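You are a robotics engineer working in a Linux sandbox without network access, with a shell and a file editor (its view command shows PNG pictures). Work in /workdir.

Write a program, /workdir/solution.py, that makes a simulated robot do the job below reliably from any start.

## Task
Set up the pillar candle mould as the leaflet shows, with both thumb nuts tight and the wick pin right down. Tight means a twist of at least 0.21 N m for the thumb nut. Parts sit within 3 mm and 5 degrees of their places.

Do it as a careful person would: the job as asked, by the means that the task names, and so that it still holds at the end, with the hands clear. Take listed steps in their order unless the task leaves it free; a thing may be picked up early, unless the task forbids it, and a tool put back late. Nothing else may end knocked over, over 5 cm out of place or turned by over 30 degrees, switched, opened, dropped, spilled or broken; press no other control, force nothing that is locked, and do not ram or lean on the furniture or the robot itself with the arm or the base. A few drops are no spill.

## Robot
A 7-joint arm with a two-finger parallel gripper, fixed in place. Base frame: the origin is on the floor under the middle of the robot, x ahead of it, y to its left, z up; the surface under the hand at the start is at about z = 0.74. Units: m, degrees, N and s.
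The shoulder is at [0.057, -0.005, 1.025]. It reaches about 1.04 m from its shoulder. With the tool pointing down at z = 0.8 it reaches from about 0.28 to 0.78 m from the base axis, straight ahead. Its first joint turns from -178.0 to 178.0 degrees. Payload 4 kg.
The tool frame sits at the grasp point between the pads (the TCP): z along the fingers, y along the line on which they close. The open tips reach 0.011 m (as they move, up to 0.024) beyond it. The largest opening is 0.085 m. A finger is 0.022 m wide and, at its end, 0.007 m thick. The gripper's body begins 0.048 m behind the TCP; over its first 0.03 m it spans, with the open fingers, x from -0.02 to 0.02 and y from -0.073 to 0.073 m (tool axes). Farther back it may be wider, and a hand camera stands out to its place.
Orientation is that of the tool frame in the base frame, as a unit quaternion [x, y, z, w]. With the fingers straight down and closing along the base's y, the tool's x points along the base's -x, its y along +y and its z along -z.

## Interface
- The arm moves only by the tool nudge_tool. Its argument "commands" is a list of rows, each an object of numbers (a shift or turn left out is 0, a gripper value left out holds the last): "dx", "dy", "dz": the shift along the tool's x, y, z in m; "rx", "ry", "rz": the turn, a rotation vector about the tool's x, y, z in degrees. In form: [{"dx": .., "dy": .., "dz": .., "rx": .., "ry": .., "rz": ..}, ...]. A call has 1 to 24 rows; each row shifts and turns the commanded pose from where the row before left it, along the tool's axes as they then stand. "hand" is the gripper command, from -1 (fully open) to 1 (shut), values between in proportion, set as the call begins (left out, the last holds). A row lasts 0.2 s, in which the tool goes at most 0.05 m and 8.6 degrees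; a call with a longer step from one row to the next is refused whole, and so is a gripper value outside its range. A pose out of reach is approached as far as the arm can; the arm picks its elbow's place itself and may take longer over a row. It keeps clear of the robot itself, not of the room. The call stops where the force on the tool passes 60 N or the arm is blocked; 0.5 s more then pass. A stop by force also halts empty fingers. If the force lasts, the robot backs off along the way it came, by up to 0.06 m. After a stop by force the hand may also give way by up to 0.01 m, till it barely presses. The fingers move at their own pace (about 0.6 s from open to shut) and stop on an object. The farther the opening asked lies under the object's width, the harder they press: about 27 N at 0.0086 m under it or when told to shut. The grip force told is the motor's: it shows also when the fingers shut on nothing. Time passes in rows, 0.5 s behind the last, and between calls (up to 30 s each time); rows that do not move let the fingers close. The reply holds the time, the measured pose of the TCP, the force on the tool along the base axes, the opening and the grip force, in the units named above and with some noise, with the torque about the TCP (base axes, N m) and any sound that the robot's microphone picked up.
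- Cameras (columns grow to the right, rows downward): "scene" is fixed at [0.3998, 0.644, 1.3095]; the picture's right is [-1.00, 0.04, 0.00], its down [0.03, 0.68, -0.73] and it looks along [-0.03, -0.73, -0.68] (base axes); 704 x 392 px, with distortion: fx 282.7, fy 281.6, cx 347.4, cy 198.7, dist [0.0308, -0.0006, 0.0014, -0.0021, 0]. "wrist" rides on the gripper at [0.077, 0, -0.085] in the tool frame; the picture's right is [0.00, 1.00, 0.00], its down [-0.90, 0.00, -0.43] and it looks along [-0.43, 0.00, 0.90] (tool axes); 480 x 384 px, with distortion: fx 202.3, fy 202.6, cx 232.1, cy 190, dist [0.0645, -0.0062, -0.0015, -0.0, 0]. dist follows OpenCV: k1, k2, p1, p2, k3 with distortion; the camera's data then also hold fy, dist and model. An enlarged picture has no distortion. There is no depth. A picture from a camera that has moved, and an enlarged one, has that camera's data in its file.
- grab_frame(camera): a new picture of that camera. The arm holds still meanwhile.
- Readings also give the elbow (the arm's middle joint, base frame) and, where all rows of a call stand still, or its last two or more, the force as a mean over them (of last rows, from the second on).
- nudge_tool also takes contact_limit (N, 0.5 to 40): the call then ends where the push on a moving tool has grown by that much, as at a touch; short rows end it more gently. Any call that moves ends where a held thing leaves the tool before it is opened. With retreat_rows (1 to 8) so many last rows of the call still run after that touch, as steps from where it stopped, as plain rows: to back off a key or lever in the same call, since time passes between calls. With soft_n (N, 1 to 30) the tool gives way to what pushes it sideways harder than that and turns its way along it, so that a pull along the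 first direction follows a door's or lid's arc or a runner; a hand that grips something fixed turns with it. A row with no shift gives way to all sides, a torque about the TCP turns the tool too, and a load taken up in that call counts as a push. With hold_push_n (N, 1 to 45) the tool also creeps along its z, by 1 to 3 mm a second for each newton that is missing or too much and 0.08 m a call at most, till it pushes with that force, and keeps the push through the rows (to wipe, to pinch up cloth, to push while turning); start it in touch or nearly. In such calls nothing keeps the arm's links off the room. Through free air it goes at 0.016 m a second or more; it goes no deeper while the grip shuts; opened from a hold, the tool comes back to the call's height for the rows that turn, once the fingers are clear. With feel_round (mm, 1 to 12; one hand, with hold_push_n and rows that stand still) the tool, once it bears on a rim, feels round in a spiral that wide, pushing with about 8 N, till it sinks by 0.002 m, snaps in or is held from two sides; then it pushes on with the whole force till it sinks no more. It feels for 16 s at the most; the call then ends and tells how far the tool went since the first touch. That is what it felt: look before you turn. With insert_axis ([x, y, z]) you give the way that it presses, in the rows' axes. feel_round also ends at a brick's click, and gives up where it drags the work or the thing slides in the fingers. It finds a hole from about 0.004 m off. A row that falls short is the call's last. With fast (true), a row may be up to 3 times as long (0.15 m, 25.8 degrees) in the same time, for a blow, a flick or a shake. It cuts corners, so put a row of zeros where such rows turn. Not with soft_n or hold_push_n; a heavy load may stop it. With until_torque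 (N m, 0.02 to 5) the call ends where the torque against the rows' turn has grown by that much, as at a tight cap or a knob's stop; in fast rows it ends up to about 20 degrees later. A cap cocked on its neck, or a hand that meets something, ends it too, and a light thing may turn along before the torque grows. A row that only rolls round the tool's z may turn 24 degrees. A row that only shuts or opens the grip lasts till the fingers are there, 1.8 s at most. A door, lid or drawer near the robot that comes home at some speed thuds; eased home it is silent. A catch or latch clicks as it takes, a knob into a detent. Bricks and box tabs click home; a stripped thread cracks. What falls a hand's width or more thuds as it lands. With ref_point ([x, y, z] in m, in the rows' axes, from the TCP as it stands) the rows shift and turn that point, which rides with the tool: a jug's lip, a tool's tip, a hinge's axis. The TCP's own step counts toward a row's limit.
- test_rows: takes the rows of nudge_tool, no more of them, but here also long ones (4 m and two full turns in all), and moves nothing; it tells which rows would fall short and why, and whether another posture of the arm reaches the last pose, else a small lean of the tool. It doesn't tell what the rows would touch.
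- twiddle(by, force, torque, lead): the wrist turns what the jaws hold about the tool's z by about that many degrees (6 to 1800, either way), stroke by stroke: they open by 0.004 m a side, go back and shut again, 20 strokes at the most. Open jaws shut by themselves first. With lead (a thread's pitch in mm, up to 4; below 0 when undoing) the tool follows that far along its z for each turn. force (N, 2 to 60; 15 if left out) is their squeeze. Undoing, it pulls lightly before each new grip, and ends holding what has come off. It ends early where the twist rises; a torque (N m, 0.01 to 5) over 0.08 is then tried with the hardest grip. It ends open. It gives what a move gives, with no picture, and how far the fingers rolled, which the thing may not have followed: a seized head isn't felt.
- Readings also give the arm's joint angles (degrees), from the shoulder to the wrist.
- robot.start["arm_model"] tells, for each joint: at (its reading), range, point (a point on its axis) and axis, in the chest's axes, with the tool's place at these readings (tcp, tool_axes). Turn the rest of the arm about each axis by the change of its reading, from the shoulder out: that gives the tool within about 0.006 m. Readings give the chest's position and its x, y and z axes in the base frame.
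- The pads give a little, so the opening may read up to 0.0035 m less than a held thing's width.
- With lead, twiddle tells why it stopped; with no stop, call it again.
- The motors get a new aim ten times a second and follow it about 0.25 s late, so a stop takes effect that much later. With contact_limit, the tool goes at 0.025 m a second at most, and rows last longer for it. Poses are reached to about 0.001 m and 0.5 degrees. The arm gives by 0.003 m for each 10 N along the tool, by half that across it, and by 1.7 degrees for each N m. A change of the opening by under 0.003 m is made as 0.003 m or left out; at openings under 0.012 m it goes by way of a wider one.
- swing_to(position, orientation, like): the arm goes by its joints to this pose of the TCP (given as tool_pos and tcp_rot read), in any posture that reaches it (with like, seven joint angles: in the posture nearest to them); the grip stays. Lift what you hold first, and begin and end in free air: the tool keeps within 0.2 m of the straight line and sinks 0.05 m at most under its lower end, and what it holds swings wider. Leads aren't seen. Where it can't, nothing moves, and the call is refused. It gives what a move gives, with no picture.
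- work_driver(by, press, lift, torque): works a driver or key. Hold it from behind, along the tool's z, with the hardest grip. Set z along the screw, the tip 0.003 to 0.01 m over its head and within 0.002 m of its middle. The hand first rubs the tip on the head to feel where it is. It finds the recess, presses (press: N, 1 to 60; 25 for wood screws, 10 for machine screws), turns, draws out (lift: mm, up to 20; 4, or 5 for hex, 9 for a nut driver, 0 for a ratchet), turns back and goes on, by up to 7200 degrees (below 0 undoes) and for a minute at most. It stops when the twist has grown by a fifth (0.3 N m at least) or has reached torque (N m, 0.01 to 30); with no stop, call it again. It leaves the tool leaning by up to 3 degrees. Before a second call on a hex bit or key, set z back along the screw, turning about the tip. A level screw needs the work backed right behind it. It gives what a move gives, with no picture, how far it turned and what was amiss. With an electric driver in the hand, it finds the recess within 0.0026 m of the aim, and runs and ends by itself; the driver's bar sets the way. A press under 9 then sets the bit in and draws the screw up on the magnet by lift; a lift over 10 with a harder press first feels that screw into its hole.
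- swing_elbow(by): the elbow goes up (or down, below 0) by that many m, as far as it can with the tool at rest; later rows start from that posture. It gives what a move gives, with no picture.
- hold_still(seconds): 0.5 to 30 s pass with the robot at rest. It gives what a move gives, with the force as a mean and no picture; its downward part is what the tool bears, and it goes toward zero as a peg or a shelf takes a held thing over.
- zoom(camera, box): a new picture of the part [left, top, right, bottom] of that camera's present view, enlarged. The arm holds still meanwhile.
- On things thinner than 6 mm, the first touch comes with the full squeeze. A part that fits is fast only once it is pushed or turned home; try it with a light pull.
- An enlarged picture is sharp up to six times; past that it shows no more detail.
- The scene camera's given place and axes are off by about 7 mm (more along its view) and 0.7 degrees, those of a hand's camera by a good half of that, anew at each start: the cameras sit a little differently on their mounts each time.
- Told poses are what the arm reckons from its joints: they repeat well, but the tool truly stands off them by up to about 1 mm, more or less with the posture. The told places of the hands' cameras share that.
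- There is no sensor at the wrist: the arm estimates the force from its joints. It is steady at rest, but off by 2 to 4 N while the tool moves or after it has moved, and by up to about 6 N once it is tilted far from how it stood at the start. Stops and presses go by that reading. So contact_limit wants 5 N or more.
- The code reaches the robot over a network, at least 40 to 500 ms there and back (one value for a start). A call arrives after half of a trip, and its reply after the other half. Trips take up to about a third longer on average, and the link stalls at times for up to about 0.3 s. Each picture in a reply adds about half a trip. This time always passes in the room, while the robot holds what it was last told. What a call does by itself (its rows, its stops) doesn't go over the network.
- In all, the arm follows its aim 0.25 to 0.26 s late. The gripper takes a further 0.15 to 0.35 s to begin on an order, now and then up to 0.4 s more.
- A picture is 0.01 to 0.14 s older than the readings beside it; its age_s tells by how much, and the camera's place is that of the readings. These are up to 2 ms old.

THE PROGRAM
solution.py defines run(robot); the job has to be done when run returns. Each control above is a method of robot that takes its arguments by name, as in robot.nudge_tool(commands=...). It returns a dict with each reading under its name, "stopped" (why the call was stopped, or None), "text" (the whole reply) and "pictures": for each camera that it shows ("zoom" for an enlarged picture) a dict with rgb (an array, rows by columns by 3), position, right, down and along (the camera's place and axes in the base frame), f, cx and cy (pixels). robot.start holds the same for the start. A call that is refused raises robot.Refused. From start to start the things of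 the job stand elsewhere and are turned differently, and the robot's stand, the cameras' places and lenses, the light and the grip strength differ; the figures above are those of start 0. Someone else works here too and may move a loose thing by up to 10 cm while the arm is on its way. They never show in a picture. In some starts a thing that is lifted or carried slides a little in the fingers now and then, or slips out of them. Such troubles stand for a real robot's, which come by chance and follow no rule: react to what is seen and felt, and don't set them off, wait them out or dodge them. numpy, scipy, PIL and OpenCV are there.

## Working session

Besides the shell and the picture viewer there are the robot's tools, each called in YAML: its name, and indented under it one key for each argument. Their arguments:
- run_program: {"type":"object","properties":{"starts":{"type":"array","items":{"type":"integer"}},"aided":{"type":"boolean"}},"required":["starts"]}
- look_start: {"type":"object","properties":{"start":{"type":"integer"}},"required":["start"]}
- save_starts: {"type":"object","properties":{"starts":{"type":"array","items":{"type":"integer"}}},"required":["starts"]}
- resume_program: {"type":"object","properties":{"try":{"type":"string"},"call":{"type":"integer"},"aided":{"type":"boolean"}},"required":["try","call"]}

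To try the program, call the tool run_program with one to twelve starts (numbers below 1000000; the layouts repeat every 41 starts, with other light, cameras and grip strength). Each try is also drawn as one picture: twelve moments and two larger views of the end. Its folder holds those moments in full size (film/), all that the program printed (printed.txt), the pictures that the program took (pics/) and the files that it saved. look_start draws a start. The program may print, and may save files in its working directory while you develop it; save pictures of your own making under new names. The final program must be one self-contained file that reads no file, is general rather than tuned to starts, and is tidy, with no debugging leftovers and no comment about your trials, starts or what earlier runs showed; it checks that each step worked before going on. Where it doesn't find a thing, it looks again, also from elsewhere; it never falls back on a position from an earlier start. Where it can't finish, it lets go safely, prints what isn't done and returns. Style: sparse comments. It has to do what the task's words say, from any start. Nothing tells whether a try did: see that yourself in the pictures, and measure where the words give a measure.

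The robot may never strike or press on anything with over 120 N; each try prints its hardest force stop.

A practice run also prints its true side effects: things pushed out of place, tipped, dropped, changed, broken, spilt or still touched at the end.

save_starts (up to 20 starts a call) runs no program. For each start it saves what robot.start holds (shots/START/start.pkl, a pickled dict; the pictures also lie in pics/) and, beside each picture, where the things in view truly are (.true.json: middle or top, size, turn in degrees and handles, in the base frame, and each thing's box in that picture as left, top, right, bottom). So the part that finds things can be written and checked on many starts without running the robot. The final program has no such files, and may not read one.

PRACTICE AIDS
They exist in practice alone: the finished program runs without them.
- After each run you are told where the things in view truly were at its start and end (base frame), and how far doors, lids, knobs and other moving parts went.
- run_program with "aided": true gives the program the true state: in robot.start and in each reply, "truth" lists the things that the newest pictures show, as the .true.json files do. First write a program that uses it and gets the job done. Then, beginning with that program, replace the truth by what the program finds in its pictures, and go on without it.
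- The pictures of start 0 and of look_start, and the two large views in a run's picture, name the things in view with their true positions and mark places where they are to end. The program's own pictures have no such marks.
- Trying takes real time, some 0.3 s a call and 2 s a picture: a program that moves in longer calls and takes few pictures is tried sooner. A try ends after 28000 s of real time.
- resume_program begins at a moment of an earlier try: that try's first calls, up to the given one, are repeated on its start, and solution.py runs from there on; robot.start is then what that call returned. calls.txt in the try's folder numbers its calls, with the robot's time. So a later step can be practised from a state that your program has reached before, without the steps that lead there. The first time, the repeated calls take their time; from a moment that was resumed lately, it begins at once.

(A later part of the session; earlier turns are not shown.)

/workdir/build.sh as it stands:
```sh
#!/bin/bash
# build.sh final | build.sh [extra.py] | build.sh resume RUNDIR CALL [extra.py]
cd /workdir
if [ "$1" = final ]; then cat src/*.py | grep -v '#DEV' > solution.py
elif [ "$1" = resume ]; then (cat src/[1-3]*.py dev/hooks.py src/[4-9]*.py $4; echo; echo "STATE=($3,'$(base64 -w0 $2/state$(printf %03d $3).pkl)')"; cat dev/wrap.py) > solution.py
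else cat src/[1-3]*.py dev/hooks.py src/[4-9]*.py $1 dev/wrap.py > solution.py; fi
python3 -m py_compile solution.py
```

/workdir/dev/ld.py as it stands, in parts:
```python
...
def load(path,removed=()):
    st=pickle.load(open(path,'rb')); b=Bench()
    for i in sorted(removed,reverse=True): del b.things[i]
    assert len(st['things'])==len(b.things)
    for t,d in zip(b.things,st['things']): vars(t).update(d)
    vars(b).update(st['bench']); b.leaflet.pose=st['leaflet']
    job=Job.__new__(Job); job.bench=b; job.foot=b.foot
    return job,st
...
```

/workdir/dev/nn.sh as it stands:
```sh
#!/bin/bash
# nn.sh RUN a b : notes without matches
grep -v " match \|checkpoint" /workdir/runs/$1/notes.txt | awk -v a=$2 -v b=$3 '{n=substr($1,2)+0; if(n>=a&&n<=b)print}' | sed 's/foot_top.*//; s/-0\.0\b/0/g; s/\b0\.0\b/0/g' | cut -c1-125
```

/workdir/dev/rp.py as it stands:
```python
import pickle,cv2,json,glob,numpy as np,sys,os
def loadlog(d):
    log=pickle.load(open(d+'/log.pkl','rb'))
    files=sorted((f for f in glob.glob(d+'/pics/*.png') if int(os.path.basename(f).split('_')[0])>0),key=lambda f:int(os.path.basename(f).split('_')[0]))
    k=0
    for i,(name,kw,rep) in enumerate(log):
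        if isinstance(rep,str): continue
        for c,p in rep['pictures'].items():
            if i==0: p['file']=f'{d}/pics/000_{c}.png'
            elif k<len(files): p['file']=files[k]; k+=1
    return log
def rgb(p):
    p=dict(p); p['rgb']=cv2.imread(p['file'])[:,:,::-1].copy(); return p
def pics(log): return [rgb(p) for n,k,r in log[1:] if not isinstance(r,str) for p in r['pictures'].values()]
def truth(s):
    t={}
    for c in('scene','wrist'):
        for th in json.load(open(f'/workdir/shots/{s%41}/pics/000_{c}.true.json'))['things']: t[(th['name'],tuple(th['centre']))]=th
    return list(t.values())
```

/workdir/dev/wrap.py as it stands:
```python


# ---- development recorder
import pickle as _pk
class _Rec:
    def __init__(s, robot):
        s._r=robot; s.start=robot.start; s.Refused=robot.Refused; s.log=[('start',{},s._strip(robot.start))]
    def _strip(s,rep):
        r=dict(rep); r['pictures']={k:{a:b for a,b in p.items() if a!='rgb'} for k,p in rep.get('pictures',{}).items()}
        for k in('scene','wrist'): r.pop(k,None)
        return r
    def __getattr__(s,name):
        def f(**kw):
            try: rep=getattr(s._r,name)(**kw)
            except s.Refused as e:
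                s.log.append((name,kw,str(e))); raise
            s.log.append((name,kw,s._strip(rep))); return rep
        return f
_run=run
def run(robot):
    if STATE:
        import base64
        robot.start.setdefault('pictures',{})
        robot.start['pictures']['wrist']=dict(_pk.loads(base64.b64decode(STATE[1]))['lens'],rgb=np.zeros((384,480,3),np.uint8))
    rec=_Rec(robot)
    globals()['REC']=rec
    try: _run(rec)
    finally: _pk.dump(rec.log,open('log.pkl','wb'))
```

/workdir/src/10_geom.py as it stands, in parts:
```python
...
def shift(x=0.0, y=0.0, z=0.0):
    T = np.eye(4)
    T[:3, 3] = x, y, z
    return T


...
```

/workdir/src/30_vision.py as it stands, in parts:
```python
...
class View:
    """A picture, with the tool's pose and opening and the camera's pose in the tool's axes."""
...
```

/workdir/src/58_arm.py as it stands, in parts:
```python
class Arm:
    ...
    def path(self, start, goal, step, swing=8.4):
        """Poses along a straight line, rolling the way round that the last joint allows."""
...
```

run_program:
  starts: [20,21,22,23,24,25,26,27]

```text
start 20: the program ran to its end; ended at 1031 s after 371 calls; force stops 0; side effects: none; picture: runs/035_start20/film.png
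truly, at the start (base frame, m): mould foot middle [0.466, 0.288, 0.81], turned -89.0 degrees; mould plug middle [0.391, 0.048, 0.751], turned -84.0 degrees; mould half middle [0.32, 0.378, 0.78], turned 70.0 degrees; mould clip middle [0.536, 0.057, 0.77], turned -108.0 degrees; mould half middle [0.597, 0.294, 0.78], turned 118.0 degrees; mould clip middle [0.473, 0.003, 0.77], turned -107.0 degrees; pouring collar middle [0.687, 0.417, 0.75], turned 76.0 degrees; mould bridge middle [0.375, 0.203, 0.751], turned -89.0 degrees; wick pin middle [0.536, -0.062, 0.81], turned -109.0 degrees; thumb nut middle [0.327, -0.018, 0.748], turned 69.0 degrees; thumb nut middle [0.584, 0.067, 0.748], turned -70.0 degrees; pin block middle [0.536, -0.064, 0.76], turned -109.0 degrees
truly, at the end (base frame, m): mould foot middle [0.466, 0.288, 0.81], turned -89.0 degrees; mould plug middle [0.466, 0.289, 0.767], turned 134.0 degrees; mould half middle [0.466, 0.274, 0.8], turned -89.0 degrees; mould clip middle [0.506, 0.289, 0.786], turned -89.0 degrees; mould half middle [0.466, 0.302, 0.8], turned 91.0 degrees; mould clip middle [0.426, 0.287, 0.786], turned 90.0 degrees; pouring collar middle [0.466, 0.288, 0.843], turned 120.0 degrees; mould bridge middle [0.466, 0.288, 0.865], turned -89.0 degrees; wick pin middle [0.466, 0.288, 0.831], turned 176.0 degrees; thumb nut middle [0.465, 0.348, 0.874], turned 124.0 degrees; thumb nut middle [0.467, 0.228, 0.874], turned 34.0 degrees; leaflet middle [0.771, 0.115, 0.873], turned -95.0 degrees; pin block middle [0.536, -0.064, 0.76], turned -109.0 degrees
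Trying again: the clip slipped out of the fingers.
The mould is set up.

start 21: the program ran to its end; ended at 859 s after 339 calls; force stops 0; side effects: none; picture: runs/035_start21/film.png
truly, at the start (base frame, m): mould foot middle [0.651, 0.057, 0.81], turned -1.0 degrees; mould plug middle [0.584, 0.199, 0.751], turned -172.0 degrees; mould half middle [0.701, 0.181, 0.78], turned 125.0 degrees; mould clip middle [0.518, -0.033, 0.77], turned -101.0 degrees; mould half middle [0.426, 0.014, 0.78], turned -145.0 degrees; mould clip middle [0.758, -0.107, 0.77], turned -51.0 degrees; pouring collar middle [0.618, 0.279, 0.75], turned 100.0 degrees; mould bridge middle [0.49, 0.168, 0.751], turned -83.0 degrees; wick pin middle [0.599, -0.252, 0.81], turned -92.0 degrees; thumb nut middle [0.495, 0.016, 0.748], turned 110.0 degrees; thumb nut middle [0.534, -0.085, 0.748], turned -147.0 degrees; pin block middle [0.6, -0.253, 0.76], turned -92.0 degrees
truly, at the end (base frame, m): mould foot middle [0.651, 0.057, 0.81], turned -1.0 degrees; mould plug middle [0.652, 0.057, 0.767], turned 126.0 degrees; mould half middle [0.665, 0.056, 0.8], turned -1.0 degrees; mould clip middle [0.651, 0.016, 0.786], turned 177.0 degrees; mould half middle [0.637, 0.057, 0.8], turned 179.0 degrees; mould clip middle [0.651, 0.096, 0.786], turned -2.0 degrees; pouring collar middle [0.651, 0.057, 0.843], turned 41.0 degrees; mould bridge middle [0.65, 0.057, 0.865], turned 179.0 degrees; wick pin middle [0.651, 0.057, 0.831], turned -31.0 degrees; thumb nut middle [0.591, 0.059, 0.874], turned -128.0 degrees; thumb nut middle [0.711, 0.056, 0.875], turned 161.0 degrees; leaflet middle [0.899, 0.002, 0.873], turned -91.0 degrees; pin block middle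 [0.6, -0.253, 0.76], turned -92.0 degrees
Trying again: the nut is not where it was.
The mould is set up.

start 22: the program ran to its end; ended at 942 s after 321 calls; force stops 0; side effects: none; picture: runs/035_start22/film.png
truly, at the start (base frame, m): mould foot middle [0.595, 0.165, 0.81], turned -83.0 degrees; mould plug middle [0.734, 0.263, 0.751], turned 26.0 degrees; mould half middle [0.493, 0.29, 0.78], turned 82.0 degrees; mould clip middle [0.621, 0.001, 0.77], turned -109.0 degrees; mould half middle [0.725, 0.14, 0.78], turned 126.0 degrees; mould clip middle [0.536, -0.013, 0.77], turned -85.0 degrees; pouring collar middle [0.697, 0.38, 0.75], turned -24.0 degrees; mould bridge middle [0.427, 0.175, 0.751], turned -83.0 degrees; wick pin middle [0.733, -0.092, 0.81], turned -120.0 degrees; thumb nut middle [0.465, 0.036, 0.748], turned 134.0 degrees; thumb nut middle [0.728, 0.055, 0.748], turned 28.0 degrees
truly, at the end (base frame, m): mould foot middle [0.595, 0.165, 0.81], turned -83.0 degrees; mould plug middle [0.595, 0.165, 0.767], turned 77.0 degrees; mould half middle [0.597, 0.151, 0.8], turned -83.0 degrees; mould clip middle [0.634, 0.169, 0.786], turned -83.0 degrees; mould half middle [0.593, 0.179, 0.8], turned 97.0 degrees; mould clip middle [0.555, 0.16, 0.786], turned 98.0 degrees; pouring collar middle [0.595, 0.165, 0.843], turned -91.0 degrees; mould bridge middle [0.596, 0.165, 0.865], turned -82.0 degrees; wick pin middle [0.596, 0.165, 0.831], turned -82.0 degrees; thumb nut middle [0.587, 0.224, 0.874], turned 157.0 degrees; thumb nut middle [0.603, 0.105, 0.875], turned 177.0 degrees; leaflet middle [0.909, 0.049, 0.873], turned -87.0 degrees; pin block middle [0.733, -0.093, 0.76], turned -120.0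 degrees
The mould is set up.

start 23: the program ran to its end; ended at 839 s after 312 calls; force stops 0; side effects: none; picture: runs/035_start23/film.png
truly, at the start (base frame, m): mould foot middle [0.618, 0.051, 0.81], turned -82.0 degrees; mould plug middle [0.462, 0.235, 0.751], turned -110.0 degrees; mould half middle [0.742, 0.191, 0.78], turned -130.0 degrees; mould clip middle [0.721, 0.0, 0.77], turned -106.0 degrees; mould half middle [0.746, 0.086, 0.78], turned -157.0 degrees; mould clip middle [0.517, -0.172, 0.77], turned -59.0 degrees; pouring collar middle [0.601, 0.207, 0.75], turned 85.0 degrees; mould bridge middle [0.471, 0.004, 0.751], turned -98.0 degrees; wick pin middle [0.583, -0.215, 0.81], turned -114.0 degrees; thumb nut middle [0.41, -0.066, 0.748], turned 169.0 degrees; thumb nut middle [0.585, -0.11, 0.748], turned 147.0 degrees; pin block middle [0.583, -0.217, 0.76], turned -114.0 degrees
truly, at the end (base frame, m): mould foot middle [0.618, 0.051, 0.81], turned -82.0 degrees; mould plug middle [0.619, 0.051, 0.767], turned -130.0 degrees; mould half middle [0.62, 0.037, 0.8], turned -81.0 degrees; mould clip middle [0.657, 0.057, 0.786], turned -82.0 degrees; mould half middle [0.616, 0.065, 0.8], turned 98.0 degrees; mould clip middle [0.578, 0.045, 0.786], turned 98.0 degrees; pouring collar middle [0.618, 0.051, 0.843], turned 62.0 degrees; mould bridge middle [0.618, 0.05, 0.865], turned 98.0 degrees; wick pin middle [0.618, 0.05, 0.831], turned 129.0 degrees; thumb nut middle [0.61, 0.11, 0.874], turned -129.0 degrees; thumb nut middle [0.627, -0.008, 0.874], turned 66.0 degrees; leaflet middle [0.919, 0.061, 0.873], turned -92.0 degrees; pin block middle [0.583, -0.216, 0.76], turned -114.0 degrees
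The mould is set up.

start 24: the program ran to its end; ended at 854 s after 330 calls; force stops 0; side effects: none; picture: runs/035_start24/film.png
truly, at the start (base frame, m): mould foot middle [0.733, 0.035, 0.81], turned 166.0 degrees; mould plug middle [0.533, -0.191, 0.751], turned 106.0 degrees; mould half middle [0.745, 0.177, 0.78], turned 40.0 degrees; mould clip middle [0.777, -0.095, 0.77], turned -115.0 degrees; mould half middle [0.51, 0.238, 0.78], turned -164.0 degrees; mould clip middle [0.867, -0.045, 0.77], turned -110.0 degrees; pouring collar middle [0.632, 0.232, 0.75], turned -62.0 degrees; mould bridge middle [0.562, 0.048, 0.751], turned -87.0 degrees; wick pin middle [0.641, -0.107, 0.81], turned -110.0 degrees; thumb nut middle [0.509, 0.066, 0.748], turned -41.0 degrees; thumb nut middle [0.495, -0.022, 0.748], turned 66.0 degrees
truly, at the end (base frame, m): mould foot middle [0.697, 0.031, 0.81], turned 166.0 degrees; mould plug middle [0.697, 0.031, 0.767], turned 152.0 degrees; mould half middle [0.71, 0.028, 0.8], turned -13.0 degrees; mould clip middle [0.706, 0.071, 0.786], turned -14.0 degrees; mould half middle [0.683, 0.035, 0.8], turned 167.0 degrees; mould clip middle [0.688, -0.008, 0.786], turned 167.0 degrees; pouring collar middle [0.697, 0.032, 0.843], turned -136.0 degrees; mould bridge middle [0.697, 0.032, 0.865], turned -13.0 degrees; wick pin middle [0.696, 0.031, 0.831], turned 166.0 degrees; thumb nut middle [0.638, 0.046, 0.875], turned -77.0 degrees; thumb nut middle [0.755, 0.017, 0.874], turned -39.0 degrees; pin block middle [0.641, -0.108, 0.76], turned -110.0 degrees; leaflet middle [1.006, 0.08, 0.873], turned -91.0 degrees
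The mould is set up.

start 25: the program ran to its end; ended at 877 s after 363 calls; force stops 0; side effects: none; picture: runs/035_start25/film.png
truly, at the start (base frame, m): mould foot middle [0.573, 0.251, 0.81], turned -83.0 degrees; mould plug middle [0.682, 0.28, 0.751], turned 104.0 degrees; mould half middle [0.39, 0.297, 0.78], turned -179.0 degrees; mould clip middle [0.726, 0.183, 0.77], turned -78.0 degrees; mould half middle [0.7, 0.454, 0.78], turned -173.0 degrees; mould clip middle [0.678, 0.167, 0.77], turned -121.0 degrees; pouring collar middle [0.546, 0.427, 0.75], turned 123.0 degrees; mould bridge middle [0.468, 0.238, 0.751], turned -89.0 degrees; wick pin middle [0.711, 0.089, 0.81], turned -85.0 degrees; thumb nut middle [0.522, 0.02, 0.748], turned 83.0 degrees; thumb nut middle [0.556, 0.104, 0.748], turned -154.0 degrees; pin block middle [0.711, 0.088, 0.76], turned -85.0 degrees
truly, at the end (base frame, m): mould foot middle [0.573, 0.251, 0.81], turned -83.0 degrees; mould plug middle [0.573, 0.251, 0.767], turned 38.0 degrees; mould half middle [0.575, 0.237, 0.8], turned -82.0 degrees; mould clip middle [0.613, 0.257, 0.786], turned -83.0 degrees; mould half middle [0.571, 0.265, 0.8], turned 98.0 degrees; mould clip middle [0.533, 0.246, 0.786], turned 97.0 degrees; pouring collar middle [0.572, 0.251, 0.843], turned 162.0 degrees; mould bridge middle [0.574, 0.252, 0.865], turned -83.0 degrees; wick pin middle [0.574, 0.251, 0.831], turned -42.0 degrees; thumb nut middle [0.566, 0.311, 0.874], turned 106.0 degrees; thumb nut middle [0.581, 0.192, 0.875], turned -24.0 degrees; pin block middle [0.711, 0.088, 0.76], turned -85.0 degrees; leaflet middle [0.925, 0.178, 0.873], turned -107.0 degrees
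Trying again: the plug slipped out of the fingers.
The mould is set up.

start 26: the program ran to its end; ended at 892 s after 428 calls; force stops 0; side effects: none; picture: runs/035_start26/film.png
truly, at the start (base frame, m): mould foot middle [0.467, 0.27, 0.81], turned -87.0 degrees; mould plug middle [0.622, 0.365, 0.751], turned -89.0 degrees; mould half middle [0.477, 0.461, 0.78], turned 103.0 degrees; mould clip middle [0.5, 0.065, 0.77], turned -104.0 degrees; mould half middle [0.62, 0.268, 0.78], turned 124.0 degrees; mould clip middle [0.627, 0.157, 0.77], turned -95.0 degrees; pouring collar middle [0.306, 0.277, 0.75], turned 124.0 degrees; mould bridge middle [0.373, 0.275, 0.751], turned -91.0 degrees; wick pin middle [0.43, -0.014, 0.81], turned -126.0 degrees; thumb nut middle [0.357, 0.108, 0.748], turned -136.0 degrees; thumb nut middle [0.485, 0.125, 0.748], turned 179.0 degrees; pin block middle [0.429, -0.015, 0.76], turned -126.0 degrees
truly, at the end (base frame, m): mould foot middle [0.466, 0.268, 0.81], turned -89.0 degrees; mould half middle [0.466, 0.254, 0.8], turned -89.0 degrees; mould clip middle [0.425, 0.267, 0.786], turned 91.0 degrees; mould half middle [0.466, 0.282, 0.8], turned 91.0 degrees; mould clip middle [0.506, 0.269, 0.786], turned -88.0 degrees; pouring collar middle [0.466, 0.268, 0.843], turned 157.0 degrees; mould bridge middle [0.465, 0.268, 0.865], turned 91.0 degrees; wick pin middle [0.43, -0.014, 0.81], turned -126.0 degrees; thumb nut middle [0.357, 0.108, 0.748], turned -136.0 degrees; brown wax layer middle [0.6, -0.301, 0.748], turned -90.0 degrees; cream wax layer middle [0.685, -0.3, 0.746], turned -90.0 degrees; cream wax layer middle [0.77, -0.3, 0.746], turned -90.0 degrees; oblong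 dish middle [0.68, -0.555, 0.746], turned -90.0 degrees; pin block middle [0.429, -0.015, 0.76], turned -126.0 degrees; leaflet middle [0.944, -0.555, 0.873], turned -90.0 degrees
Trying again: the bridge slipped out of the fingers.
Trying again: the bridge is not where it was.
Trying again: the bridge is not where it was.
Trying again: the bridge is not where it was.
Trying again: the fingers did not get round the bridge.
Trying again: the fingers did not get round the bridge.
Trying again: the fingers did not get round the bridge.
Trying again: the fingers did not get round the bridge.
Trying again: the fingers did not get round the bridge.
Stopped: the bridge cannot be gripped where it is. Not done: nut, nut, pin, bridge.

start 27: the program ran to its end; ended at 854 s after 335 calls; force stops 0; side effects: none; picture: runs/035_start27/film.png
truly, at the start (base frame, m): mould foot middle [0.583, 0.154, 0.81], turned -6.0 degrees; mould plug middle [0.611, 0.352, 0.751], turned -82.0 degrees; mould half middle [0.723, 0.305, 0.78], turned -154.0 degrees; mould clip middle [0.704, 0.087, 0.77], turned -77.0 degrees; mould half middle [0.746, 0.163, 0.78], turned -15.0 degrees; mould clip middle [0.626, 0.044, 0.77], turned -129.0 degrees; pouring collar middle [0.537, 0.32, 0.75], turned -93.0 degrees; mould bridge middle [0.457, 0.175, 0.751], turned -79.0 degrees; wick pin middle [0.739, 0.014, 0.81], turned -91.0 degrees; thumb nut middle [0.412, 0.023, 0.748], turned 5.0 degrees; thumb nut middle [0.584, -0.002, 0.748], turned 69.0 degrees; pin block middle [0.74, 0.013, 0.76], turned -91.0 degrees
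truly, at the end (base frame, m): mould foot middle [0.583, 0.154, 0.81], turned -6.0 degrees; mould plug middle [0.583, 0.154, 0.767], turned -150.0 degrees; mould half middle [0.569, 0.156, 0.8], turned 175.0 degrees; mould clip middle [0.579, 0.115, 0.786], turned 174.0 degrees; mould half middle [0.597, 0.153, 0.8], turned -5.0 degrees; mould clip middle [0.587, 0.194, 0.786], turned -5.0 degrees; pouring collar middle [0.583, 0.155, 0.843], turned -157.0 degrees; mould bridge middle [0.583, 0.155, 0.865], turned 174.0 degrees; wick pin middle [0.583, 0.154, 0.831], turned -96.0 degrees; thumb nut middle [0.524, 0.16, 0.874], turned -100.0 degrees; thumb nut middle [0.643, 0.148, 0.875], turned 11.0 degrees; pin block middle [0.74, 0.013, 0.76], turned -91.0 degrees; leaflet middle [0.928, 0.097, 0.873], turned -98.0 degrees
The mould is set up.
```

View /workdir/runs/035_start26/film.png

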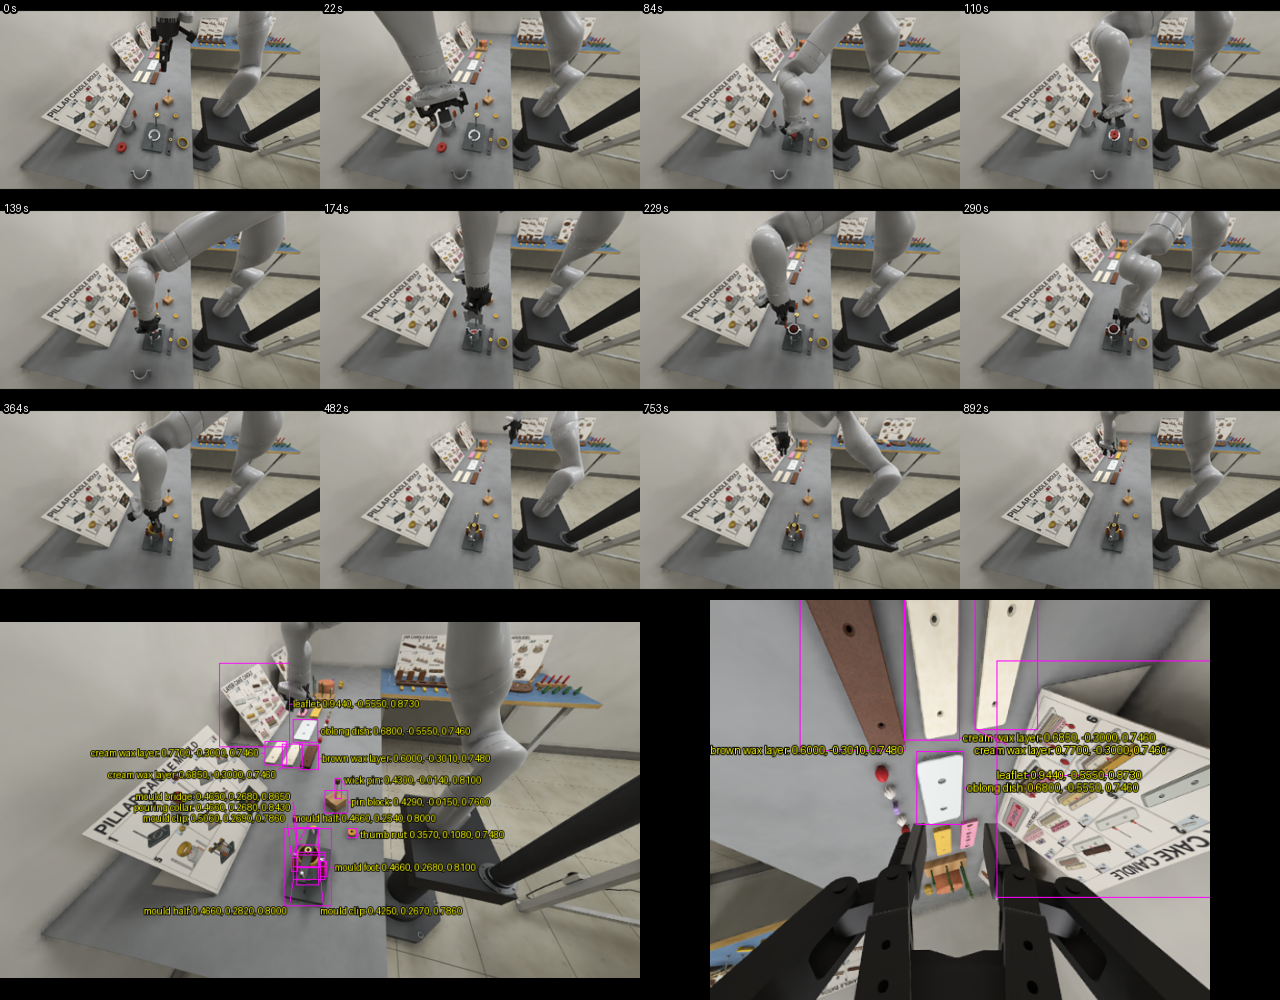

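```bash
cd /workdir; ls runs/035_start26 runs/035_start26/pics | tr '\n' ' ' | cut -c1-1500; echo; sed -n '195,300p' runs/035_start26/calls.txt | cut -c1-150
```

```text
runs/035_start26: calls.txt film film.png pics printed.txt solution.py  runs/035_start26/pics: 000_scene.json 000_scene.png 000_wrist.json 000_wrist.png 004_zoom.json 004_zoom.png 005_zoom.json 005_zoom.png 007_zoom.json 007_zoom.png 008_zoom.json 008_zoom.png 011_zoom.json 011_zoom.png 012_zoom.json 012_zoom.png 014_zoom.json 014_zoom.png 015_zoom.json 015_zoom.png 018_zoom.json 018_zoom.png 019_zoom.json 019_zoom.png 021_zoom.json 021_zoom.png 022_zoom.json 022_zoom.png 025_zoom.json 025_zoom.png 026_zoom.json 026_zoom.png 028_zoom.json 028_zoom.png 029_zoom.json 029_zoom.png 033_zoom.json 033_zoom.png 036_zoom.json 036_zoom.png 041_zoom.json 041_zoom.png 046_zoom.json 046_zoom.png 047_zoom.json 047_zoom.png 049_zoom.json 049_zoom.png 056_zoom.json 056_zoom.png 069_zoom.json 069_zoom.png 072_zoom.json 072_zoom.png 076_zoom.json 076_zoom.png 080_zoom.json 080_zoom.png 081_zoom.json 081_zoom.png 084_zoom.json 084_zoom.png 092_zoom.json 092_zoom.png 099_zoom.json 099_zoom.png 101_zoom.json 101_zoom.png 106_zoom.json 106_zoom.png 111_zoom.json 111_zoom.png 112_zoom.json 112_zoom.png 114_zoom.json 114_zoom.png 120_zoom.json 120_zoom.png 121_zoom.json 121_zoom.png 123_zoom.json 123_zoom.png 131_zoom.json 131_zoom.png 133_zoom.json 133_zoom.png 134_zoom.json 134_zoom.png 137_zoom.json 137_zoom.png 138_zoom.json 138_zoom.png 141_zoom.json 141_zoom.png 143_zoom.json 143_zoom.png 148_zoom.json 148_zoom.png 151_zoom.json 151_zoom.png 152_zoom.json 152_zoom.png 153_zoom.json 153_zoom.p

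195 346.9 s nudge_tool
196 350.5 s nudge_tool
197 350.8 s zoom
198 351.9 s zoom
199 352.8 s zoom
200 355.1 s nudge_tool
201 355.5 s zoom
202 357.4 s nudge_tool
203 359.6 s nudge_tool
204 361.5 s nudge_tool
205 363.3 s nudge_tool
206 363.6 s zoom
207 365.4 s nudge_tool
208 366.9 s nudge_tool
209 371.1 s nudge_tool
210 371.5 s zoom
211 374.7 s nudge_tool
212 375.1 s zoom
213 376.6 s nudge_tool
214 378.2 s nudge_tool
215 379.8 s nudge_tool
216 380.2 s zoom
217 381.8 s nudge_tool
218 387.5 s nudge_tool
219 389.9 s nudge_tool
220 390.2 s zoom
221 391.3 s zoom
222 393.3 s nudge_tool
223 393.6 s zoom
224 395.6 s nudge_tool
225 398.4 s nudge_tool
226 400.9 s nudge_tool
227 401.9 s nudge_tool
228 403.0 s nudge_tool
229 404.8 s nudge_tool
230 407.1 s nudge_tool
231 408.1 s nudge_tool
232 409.2 s nudge_tool
233 411.2 s nudge_tool
234 413.4 s nudge_tool
235 414.4 s nudge_tool
236 415.5 s nudge_tool
237 417.2 s nudge_tool
238 419.5 s nudge_tool
239 420.5 s nudge_tool
240 421.5 s nudge_tool
241 423.6 s nudge_tool
242 425.7 s nudge_tool
243 426.7 s nudge_tool
244 428.4 s nudge_tool
245 429.2 s nudge_tool
246 430.6 s hold_still
247 432.8 s nudge_tool
248 433.1 s zoom
249 436.4 s nudge_tool
250 436.7 s zoom
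251 437.2 s zoom
252 441.0 s nudge_tool
253 441.3 s zoom
254 441.8 s zoom
255 445.6 s nudge_tool
256 445.9 s zoom
257 446.4 s zoom
258 481.5 s nudge_tool
259 481.9 s zoom
260 482.4 s zoom
261 484.1 s nudge_tool
262 484.4 s zoom
263 484.9 s zoom
264 486.7 s nudge_tool
265 487.1 s zoom
266 487.6 s zoom
267 490.1 s nudge_tool
268 490.4 s zoom
269 490.9 s zoom
270 492.7 s nudge_tool
271 493.0 s zoom
272 493.5 s zoom
273 496.1 s nudge_tool
274 496.4 s zoom
275 496.9 s zoom
276 498.8 s nudge_tool
277 499.1 s zoom
278 499.6 s zoom
279 501.4 s nudge_tool
280 501.7 s zoom
281 502.2 s zoom
282 504.0 s nudge_tool
283 504.3 s zoom
284 504.8 s zoom
285 540.9 s nudge_tool
286 541.2 s zoom
287 541.7 s zoom
288 544.1 s nudge_tool
289 544.4 s zoom
290 544.9 s zoom
291 546.5 s nudge_tool
292 546.8 s zoom
293 547.3 s zoom
294 548.8 s nudge_tool
295 549.2 s zoom
296 549.6 s zoom
297 551.2 s nudge_tool
298 551.5 s zoom
299 552.0 s zoom
300 553.6 s nudge_tool
```

```bash
cd /workdir && python3 - <<'EOF'
import cv2,numpy as np
ims=[]
for n in (210,212,216,220,221,223,248,250,253):
    im=cv2.imread(f'runs/035_start26/pics/{n:03d}_zoom.png'); im=cv2.resize(im,(480,384)); cv2.putText(im,str(n),(5,20),0,0.7,(0,255,255),2); ims.append(im)
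cv2.imwrite('dev/v.png',np.vstack([np.hstack(ims[i:i+3]) for i in (0,3,6)]))
EOF
cat runs/035_start26/pics/223_zoom.json | head -c 700; ./build.sh
```

```text
[ WARN:0@0.019] global loadsave.cpp:275 findDecoder imread_('runs/035_start26/pics/216_zoom.png'): can't open/read file: check file path/integrity
Traceback (most recent call last):
  File "<stdin>", line 4, in <module>
cv2.error: OpenCV(4.12.0) /io/opencv/modules/imgproc/src/resize.cpp:4208: error: (-215:Assertion failed) !ssize.empty() in function 'resize'

cat: runs/035_start26/pics/223_zoom.json: No such file or directory
```

View /workdir/dev/v.png

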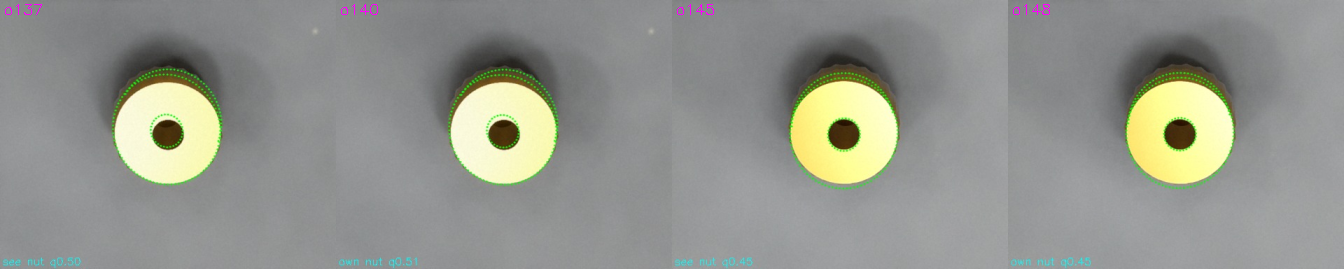

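```bash
cd /workdir && ls runs/035_start26/pics | grep png | tr '\n' ' ' | sed 's/_zoom.png//g'; echo; grep -c zoom runs/035_start26/calls.txt; head -12 runs/035_start26/calls.txt; grep zoom runs/035_start26/calls.txt | awk '{printf $1" "}'
```

```text
000_scene.png 000_wrist.png 004 005 007 008 011 012 014 015 018 019 021 022 025 026 028 029 033 036 041 046 047 049 056 069 072 076 080 081 084 092 099 101 106 111 112 114 120 121 123 131 133 134 137 138 141 143 148 151 152 153 156 169 174 176 180 185 186 187 189 196 198 199 210 212 215 217 220 222 226 230 231 232 234 239 244 246 250 255 256 258 285 287 288 290 291 293 294 297 298 300 301 303 304 306 307 309 310 312 313 315 316 318 319 321 322 325 326 328 329 331 332 334 335 337 338 340 341 343 344 346 347 349 350 353 356 358 360 362 363 365 366 368 369 372 373 375 376 378 379 381 382 384 385 387 388 390 391 393 394 396 397 400 403 405 407 411 413 415 416 419 420 422 423 425 430 432 439 441 449 451 458 460 467 469 
174
1 4.3 s swing_to
2 5.3 s nudge_tool
3 5.7 s zoom
4 6.1 s zoom
5 8.0 s nudge_tool
6 8.3 s zoom
7 8.8 s zoom
8 10.6 s nudge_tool
9 10.9 s zoom
10 11.4 s zoom
11 13.2 s nudge_tool
12 13.5 s zoom
3 4 6 7 9 10 12 13 15 16 18 19 21 22 24 25 28 30 34 38 39 41 46 56 58 62 65 66 68 75 80 82 86 90 91 93 98 99 101 108 110 111 113 114 117 119 123 126 127 128 130 142 146 148 152 156 157 158 160 166 168 169 179 181 183 185 188 190 194 197 198 199 201 206 210 212 216 220 221 223 248 250 251 253 254 256 257 259 260 262 263 265 266 268 269 271 272 274 275 277 278 280 281 283 284 286 287 289 290 292 293 295 296 298 299 301 302 304 305 307 308 310 311 313 316 318 320 322 323 325 326 328 329 331 332 334 335 337 338 340 341 343 344 346 347 349 350 352 353 355 356 358 361 363 365 369 371 373 374 376 377 379 380 382 386 388 395 397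 404 406 413 415 422 424 
```

```bash
cd /workdir && cat > dev/fm.py <<'EOF'
import cv2,numpy as np,sys,glob,os
d='/workdir/runs/'+sys.argv[1]; cols=int(sys.argv[2])
calls=[int(l.split()[0]) for l in open(d+'/calls.txt') if 'zoom' in l]
files=sorted(glob.glob(d+'/pics/*_zoom.png'),key=lambda f:int(os.path.basename(f).split('_')[0]))
ims=[]
for n in map(int,sys.argv[3:]):
    im=cv2.resize(cv2.imread(files[calls.index(n)]),(480,384)); cv2.putText(im,str(n),(5,20),0,0.7,(0,255,255),2); ims.append(im)
while len(ims)%cols: ims.append(ims[0]*0)
cv2.imwrite('/workdir/dev/v.png',np.vstack([np.hstack(ims[i:i+cols]) for i in range(0,len(ims),cols)]))
EOF
python3 dev/fm.py 035_start26 3 210 212 216 220 221 223 248 250 254
```

```text
(no output)
```

View /workdir/dev/v.png

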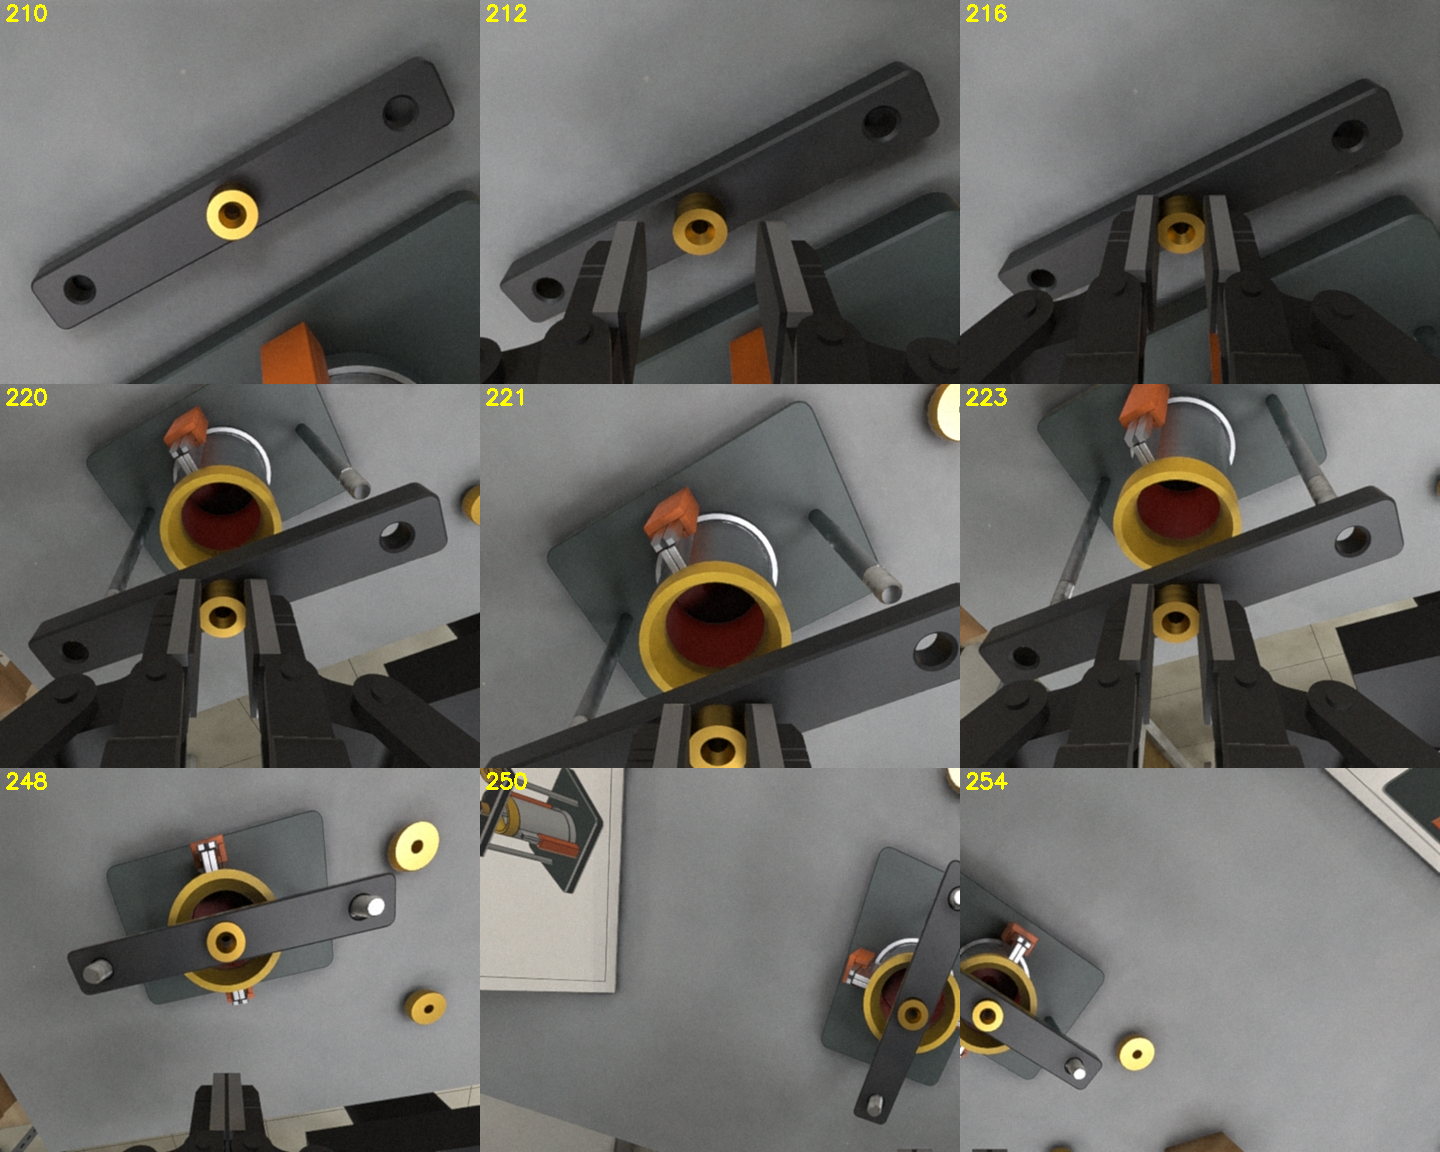

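run_program:
  starts: [26]

```text
start 26: the program ran to its end; ended at 965 s after 354 calls; force stops 0; side effects: none; picture: runs/036_start26/film.png
truly, at the start (base frame, m): mould foot middle [0.467, 0.27, 0.81], turned -87.0 degrees; mould plug middle [0.622, 0.365, 0.751], turned -89.0 degrees; mould half middle [0.477, 0.461, 0.78], turned 103.0 degrees; mould clip middle [0.5, 0.065, 0.77], turned -104.0 degrees; mould half middle [0.62, 0.268, 0.78], turned 124.0 degrees; mould clip middle [0.627, 0.157, 0.77], turned -95.0 degrees; pouring collar middle [0.306, 0.277, 0.75], turned 124.0 degrees; mould bridge middle [0.373, 0.275, 0.751], turned -91.0 degrees; wick pin middle [0.43, -0.014, 0.81], turned -126.0 degrees; thumb nut middle [0.357, 0.108, 0.748], turned -136.0 degrees; thumb nut middle [0.485, 0.125, 0.748], turned 179.0 degrees; pin block middle [0.429, -0.015, 0.76], turned -126.0 degrees
truly, at the end (base frame, m): mould foot middle [0.467, 0.27, 0.81], turned -87.0 degrees; mould plug middle [0.467, 0.27, 0.767], turned -177.0 degrees; mould half middle [0.467, 0.256, 0.8], turned -88.0 degrees; mould clip middle [0.426, 0.268, 0.786], turned 92.0 degrees; mould half middle [0.466, 0.284, 0.8], turned 92.0 degrees; mould clip middle [0.507, 0.271, 0.786], turned -87.0 degrees; pouring collar middle [0.467, 0.27, 0.843], turned 97.0 degrees; mould bridge middle [0.467, 0.27, 0.865], turned 92.0 degrees; wick pin middle [0.467, 0.27, 0.831], turned 168.0 degrees; thumb nut middle [0.464, 0.33, 0.874], turned -3.0 degrees; thumb nut middle [0.47, 0.21, 0.874], turned -101.0 degrees; pin block middle [0.429, -0.015, 0.76], turned -126.0 degrees; leaflet middle [0.801, 0.172, 0.873], turned -87.0 degrees
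Trying again: the nut slipped out of the fingers.
The mould is set up.
```

```bash
cd /workdir; dev/nn.sh 036_start26 205 470 | cut -c1-170 | head -150
```

```text
#207 o87 see collar q0.82 n331 d <-0.8 0.4 0|0 0 0> 
#207 seated collar <-0.8 0.4 0|0 0 0>
#207 plan bridge 4.34
#212 o88 see bridge q0.83 n401 d <1.2 0.6 0|0 0 -0.2> 
#214 o89 see bridge q0.74 n334 d <-0.1 0.5 0|0 0 0.2> 
#216 down [0.2 0.2 0.4]mm [-0.9 0.9 1.4]
#217 grip 0.0153 [-0.6 0.8 1.1]
#218 o90 held bridge q0.71 n286 d <0 0.1 0|0 0 0.1> 
#222 o91 held bridge q0.75 n286 d <0 0 0.1|-0.1 -0.4 0.2> 
#222 o92 held bridge q0.77 n283 d <-2.5 0.4 1.9|0.4 5.4 -0.9> 
#223 o93 see foot q0.89 n276 d <0.2 0.6 0|0 0 0.1> 
#225 o94 held bridge q0.76 n287 d <0 0 0.1|-0.1 -0.2 0.1> 
#225 o95 held bridge q0.77 n283 d <-3.0 0.2 2.6|0.6 5.8 -1.0> 
#227 stopped stopped in row 17: the force on the tool changed by as much  [-1.2 -0.1 -0.7]
#227 in 0 0 7 [0 0.1 0.3]mm [-1.2 -0.1 -0.7]
#230 o96 see bridge q0.76 n356 d <0 0 0|0 0 -0.5> 
#230 seated bridge <0 0 0|0 0 -0.5>
#230 plan nut 0
#233 o97 see nut q0.87 n170 d <0.6 0.7 0|0 0 0> 
#235 o98 see nut q0.84 n176 d <0 0.1 0|0 0 0> 
#237 down [-0.6 0 0.6]mm [-1.2 -0.3 1.4]
#238 grip 0.0295 [-1.3 0 1.3]
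#239 o99 held nut q0.83 n136 d <-0.3 -0.4 0|0 0 0> 
#242 SETBACK the nut slipped out of the fingers
#244 o100 see nut q0.14 n143 d <2.0 -1.1 0|0 0 0> 
#244 o101 freer nut q0.10 n143 d <4.6 2.4 0.1|0 0 0> 
#253 o102 found nut q0.81 n996 d <0.5 0.4 0|0 0 0> 
#255 o103 see nut q0.82 n169 d <0.1 0.4 0|0 0 0> 
#255 plan nut 0
#258 o104 see nut q0.86 n171 d <-0.6 -0.2 0|0 0 0> 
#260 o105 see nut q0.77 n176 d <0.4 0.3 0|0 0 0> 
#262 down [-0.2 0.1 0.5]mm [-1.8 -1.2 1.0]
#263 grip 0.0295 [-1.2 0.7 0]
#264 o106 held nut q0.88 n136 d <0.1 -0.1 0|0 0 0> 
#267 o107 held nut q0.91 n137 d <0 0 0|-0.1 0 0> 
#267 o108 held nut q0.92 n137 d <0.1 0 -0.2|-0.1 0.1 0> 
#268 o109 see foot q0.92 n176 d <0.4 -0.7 0|0 0 -0.2> 
#270 o110 held nut q0.89 n137 d <0 0 0|0 0 0> 
#270 o111 held nut q0.90 n137 d <0.2 0 -0.2|-0.1 0.2 0> 
#272 stopped stopped in row 6: the force on the tool changed by as much a [-0.1 -1.3 -0.8]
#272 in 0 0 7 [0.2 0.6 5.3]mm [-0.1 -1.3 -0.8]
#275 stopped stopped in row 6: the force on the tool changed by as much a [-1.8 -0.7 0.2]
#275 in 1.1 0 7 [-0.9 0.9 0.6]mm [-1.8 -0.7 0.2]
#277 o112 see nut q0.75 n179 d <-0.6 0.8 0.2|0 0 0> 
#277 twiddle {'by': 1800} None 1e+03 6 slack 4.68 [0.6 0 31.0]mm
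#279 o113 see nut q0.70 n178 d <0 0 -0.1|0 0 0> 
#279 twiddle {'by': np.float64(1102.4000000000324)} None 720 5 slack 2.05 [1.5 0.3 31.8]mm
#281 o114 see nut q0.80 n178 d <-0.4 -1.0 0|0 0 0> 
#281 twiddle {'by': np.float64(382.4000000000324)} None 382 4 slack 0.743 [0.3 -0.1 32.4]mm
#281 plan nut 0.919
#285 o115 see nut q0.87 n170 d <-1.0 -0.3 0|0 0 0> 
#287 o116 see nut q0.81 n176 d <-0.2 -0.1 0|0 0 0> 
#289 down [0 0 0]mm [-0.8 -1.6 0.4]
#290 grip 0.0295 [-1.1 -0.1 -0.5]
#291 o117 held nut q0.89 n136 d <0.4 0.5 0|0 0 0.1> 
#295 o118 held nut q0.92 n137 d <0 0 0|0 -0.1 0> 
#295 o119 held nut q0.92 n136 d <0.1 0 -0.1|0.1 -0.1 0> 
#296 o120 see foot q0.88 n179 d <-0.9 0.4 0|0 0 0.3> 
#298 o121 held nut q0.90 n137 d <0 0 0|0 0 0> 
#298 o122 held nut q0.90 n137 d <0.1 0 -0.2|0 0.1 0> 
#300 stopped stopped in row 7: the force on the tool changed by as much a [0.3 1.4 1.3]
#300 in 0 0 7 [0.7 0.4 0.8]mm [0.3 1.4 1.3]
#302 o123 see nut q0.74 n178 d <-0.2 0.3 0.1|0 0 0> 
#302 twiddle {'by': 1800} None 970 6 slack 4.8 [0.5 0.4 29.5]mm
#304 o124 see nut q0.76 n177 d <-0.2 -0.1 -0.1|0 0 0> 
#304 twiddle {'by': np.float64(1132.4000000000324)} None 900 6 slack 1.53 [0.4 0.1 31.0]mm
#306 o125 see nut q0.81 n178 d <0.1 -0.7 -0.2|0 0 0> 
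#306 twiddle {'by': np.float64(232.40000000003238)} None 232 3 slack 0.55 [-0.4 0.3 31.9]mm
#308 o126 see nut q0.75 n175 d <0 0.3 0|0 0 0> 
#308 twiddle {'by': 720, 'torque': 0.29} the twist at the wrist rose to the torque asked for 70 3 slack 0.303 [0.2 0.4 31.9]m
#313 o127 see nut q0.74 n176 d <1.5 0 0|0 0 0> 
#315 o128 see nut q0.74 n176 d <0.5 0.1 0|0 0 0> 
#317 down [-0.3 0 0.2]mm [-1.0 0.5 0.3]
#319 o129 see nut q0.78 n177 d <-0.1 0.1 0.2|0 0 0> 
#319 twiddle {'by': 720, 'torque': 0.29} the twist at the wrist rose to the torque asked for 31 2 slack 0.794 [0 0 29.8]mm
#319 plan pin 3.53
#323 o130 see pin q0.85 n158 d <0.3 0.5 0|-0.2 0.1 0> 
#325 o131 see pin q0.79 n164 d <0.3 0.2 0|-0.1 -0.3 0> 
#327 down [-0.2 -0.1 0.3]mm [-0.9 0 0.6]
#328 grip 0.0181 [-0.7 0.1 1.0]
#329 o132 held pin q0.77 n130 d <0 0.1 0|0.1 0 0> 
#332 o133 held pin q0.82 n136 d <0 -0.1 0.1|0 -0.1 0> 
#332 o134 held pin q0.84 n136 d <-0.4 -0.1 0.6|0 -0.2 0> 
#333 o135 see foot q0.87 n259 d <0.2 -0.9 0|0 0 -0.3> 
#334 o136 see bridge q0.78 n277 d <-0.3 -0.3 0|0 0 -0.4> 
#336 o137 held pin q0.80 n136 d <0 0 0|0 -0.1 0> 
#336 o138 held pin q0.83 n137 d <-0.4 0 0.5|0 -0.1 0> 
#340 in 0 0 7 [-0.1 -0.2 0.6]mm [-1.9 -1.0 5.7]
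#343 o139 see pin q0.83 n151 d <-0.7 -0.1 0.4|0.1 0.2 0> 
#343 seated pin <-1.0 0.1 0.4|0.1 0.2 0>
#347 stopped stopped in row 23: the force on the tool changed by as much  [-0.2 -0.4 -0.4]
#347 pressed -0.331 [-0.2 -0.4 -0.4]
#349 pressed -0.231 [-6.3 -3.4 28.1]
#351 pressed -0.531 [-10.2 -6.3 44.8]
#353 stopped out of reach [-1.6 -3.9 16.0]
#354 stopped out of reach [-0.6 -0.9 -1.5]
```

```bash
cd /workdir/dev && ls ../runs/036_start26/state2[01]* ../runs/036_start26/state22*; cat ../runs/035_start26/pics/244_zoom.json | head -c 900; echo; cat >> ld.py <<'EOF'
def final_views(run,devrun,st,calls,opening):
    """views of a final-build run, using the calibration of a dev run on the same start"""
    import json
    r=pickle.load(open(f'/workdir/runs/{devrun}/log.pkl','rb'))[0][2]
    def cam(p):
        u,_,vt=np.linalg.svd(np.array([p[a] for a in ('right','down','along')]).T); return np.vstack([np.c_[u@vt,p['position']],[0,0,0,1]])
    T=shift(*r['tool_pos']); T[:3,:3]=Rotation.from_quat(r['tcp_rot']).as_matrix()
    mount=inv(T)@cam(st['lens'])
    d='/workdir/runs/'+run
    zs=[int(l.split()[0]) for l in open(d+'/calls.txt') if 'zoom' in l]
    files=sorted(glob.glob(d+'/pics/*_zoom.png'),key=lambda f:int(os.path.basename(f).split('_')[0]))
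    out=[]
    for c in calls:
        if c not in zs: continue
        f=files[zs.index(c)]; p=json.load(open(f[:-3]+'json')); p['rgb']=cv2.imread(f)[:,:,::-1]
        out.append(View(p,cam(p)@inv(mount),opening,st['camera'])); out[-1].call=c
    return out
EOF
```

```text
../runs/036_start26/state207.pkl
../runs/036_start26/state219.pkl
{"position": [0.3077, 0.3144, 1.0062], "right": [0.503, 0.8644, -0.0031], "down": [0.781, -0.4529, 0.4299], "along": [0.3701, -0.2186, -0.9029], "f": 813.9, "cx": 220.5, "cy": 326.5, "age_s": 0.129}ls: cannot access '../runs/036_start26/state22*': No such file or directory
```

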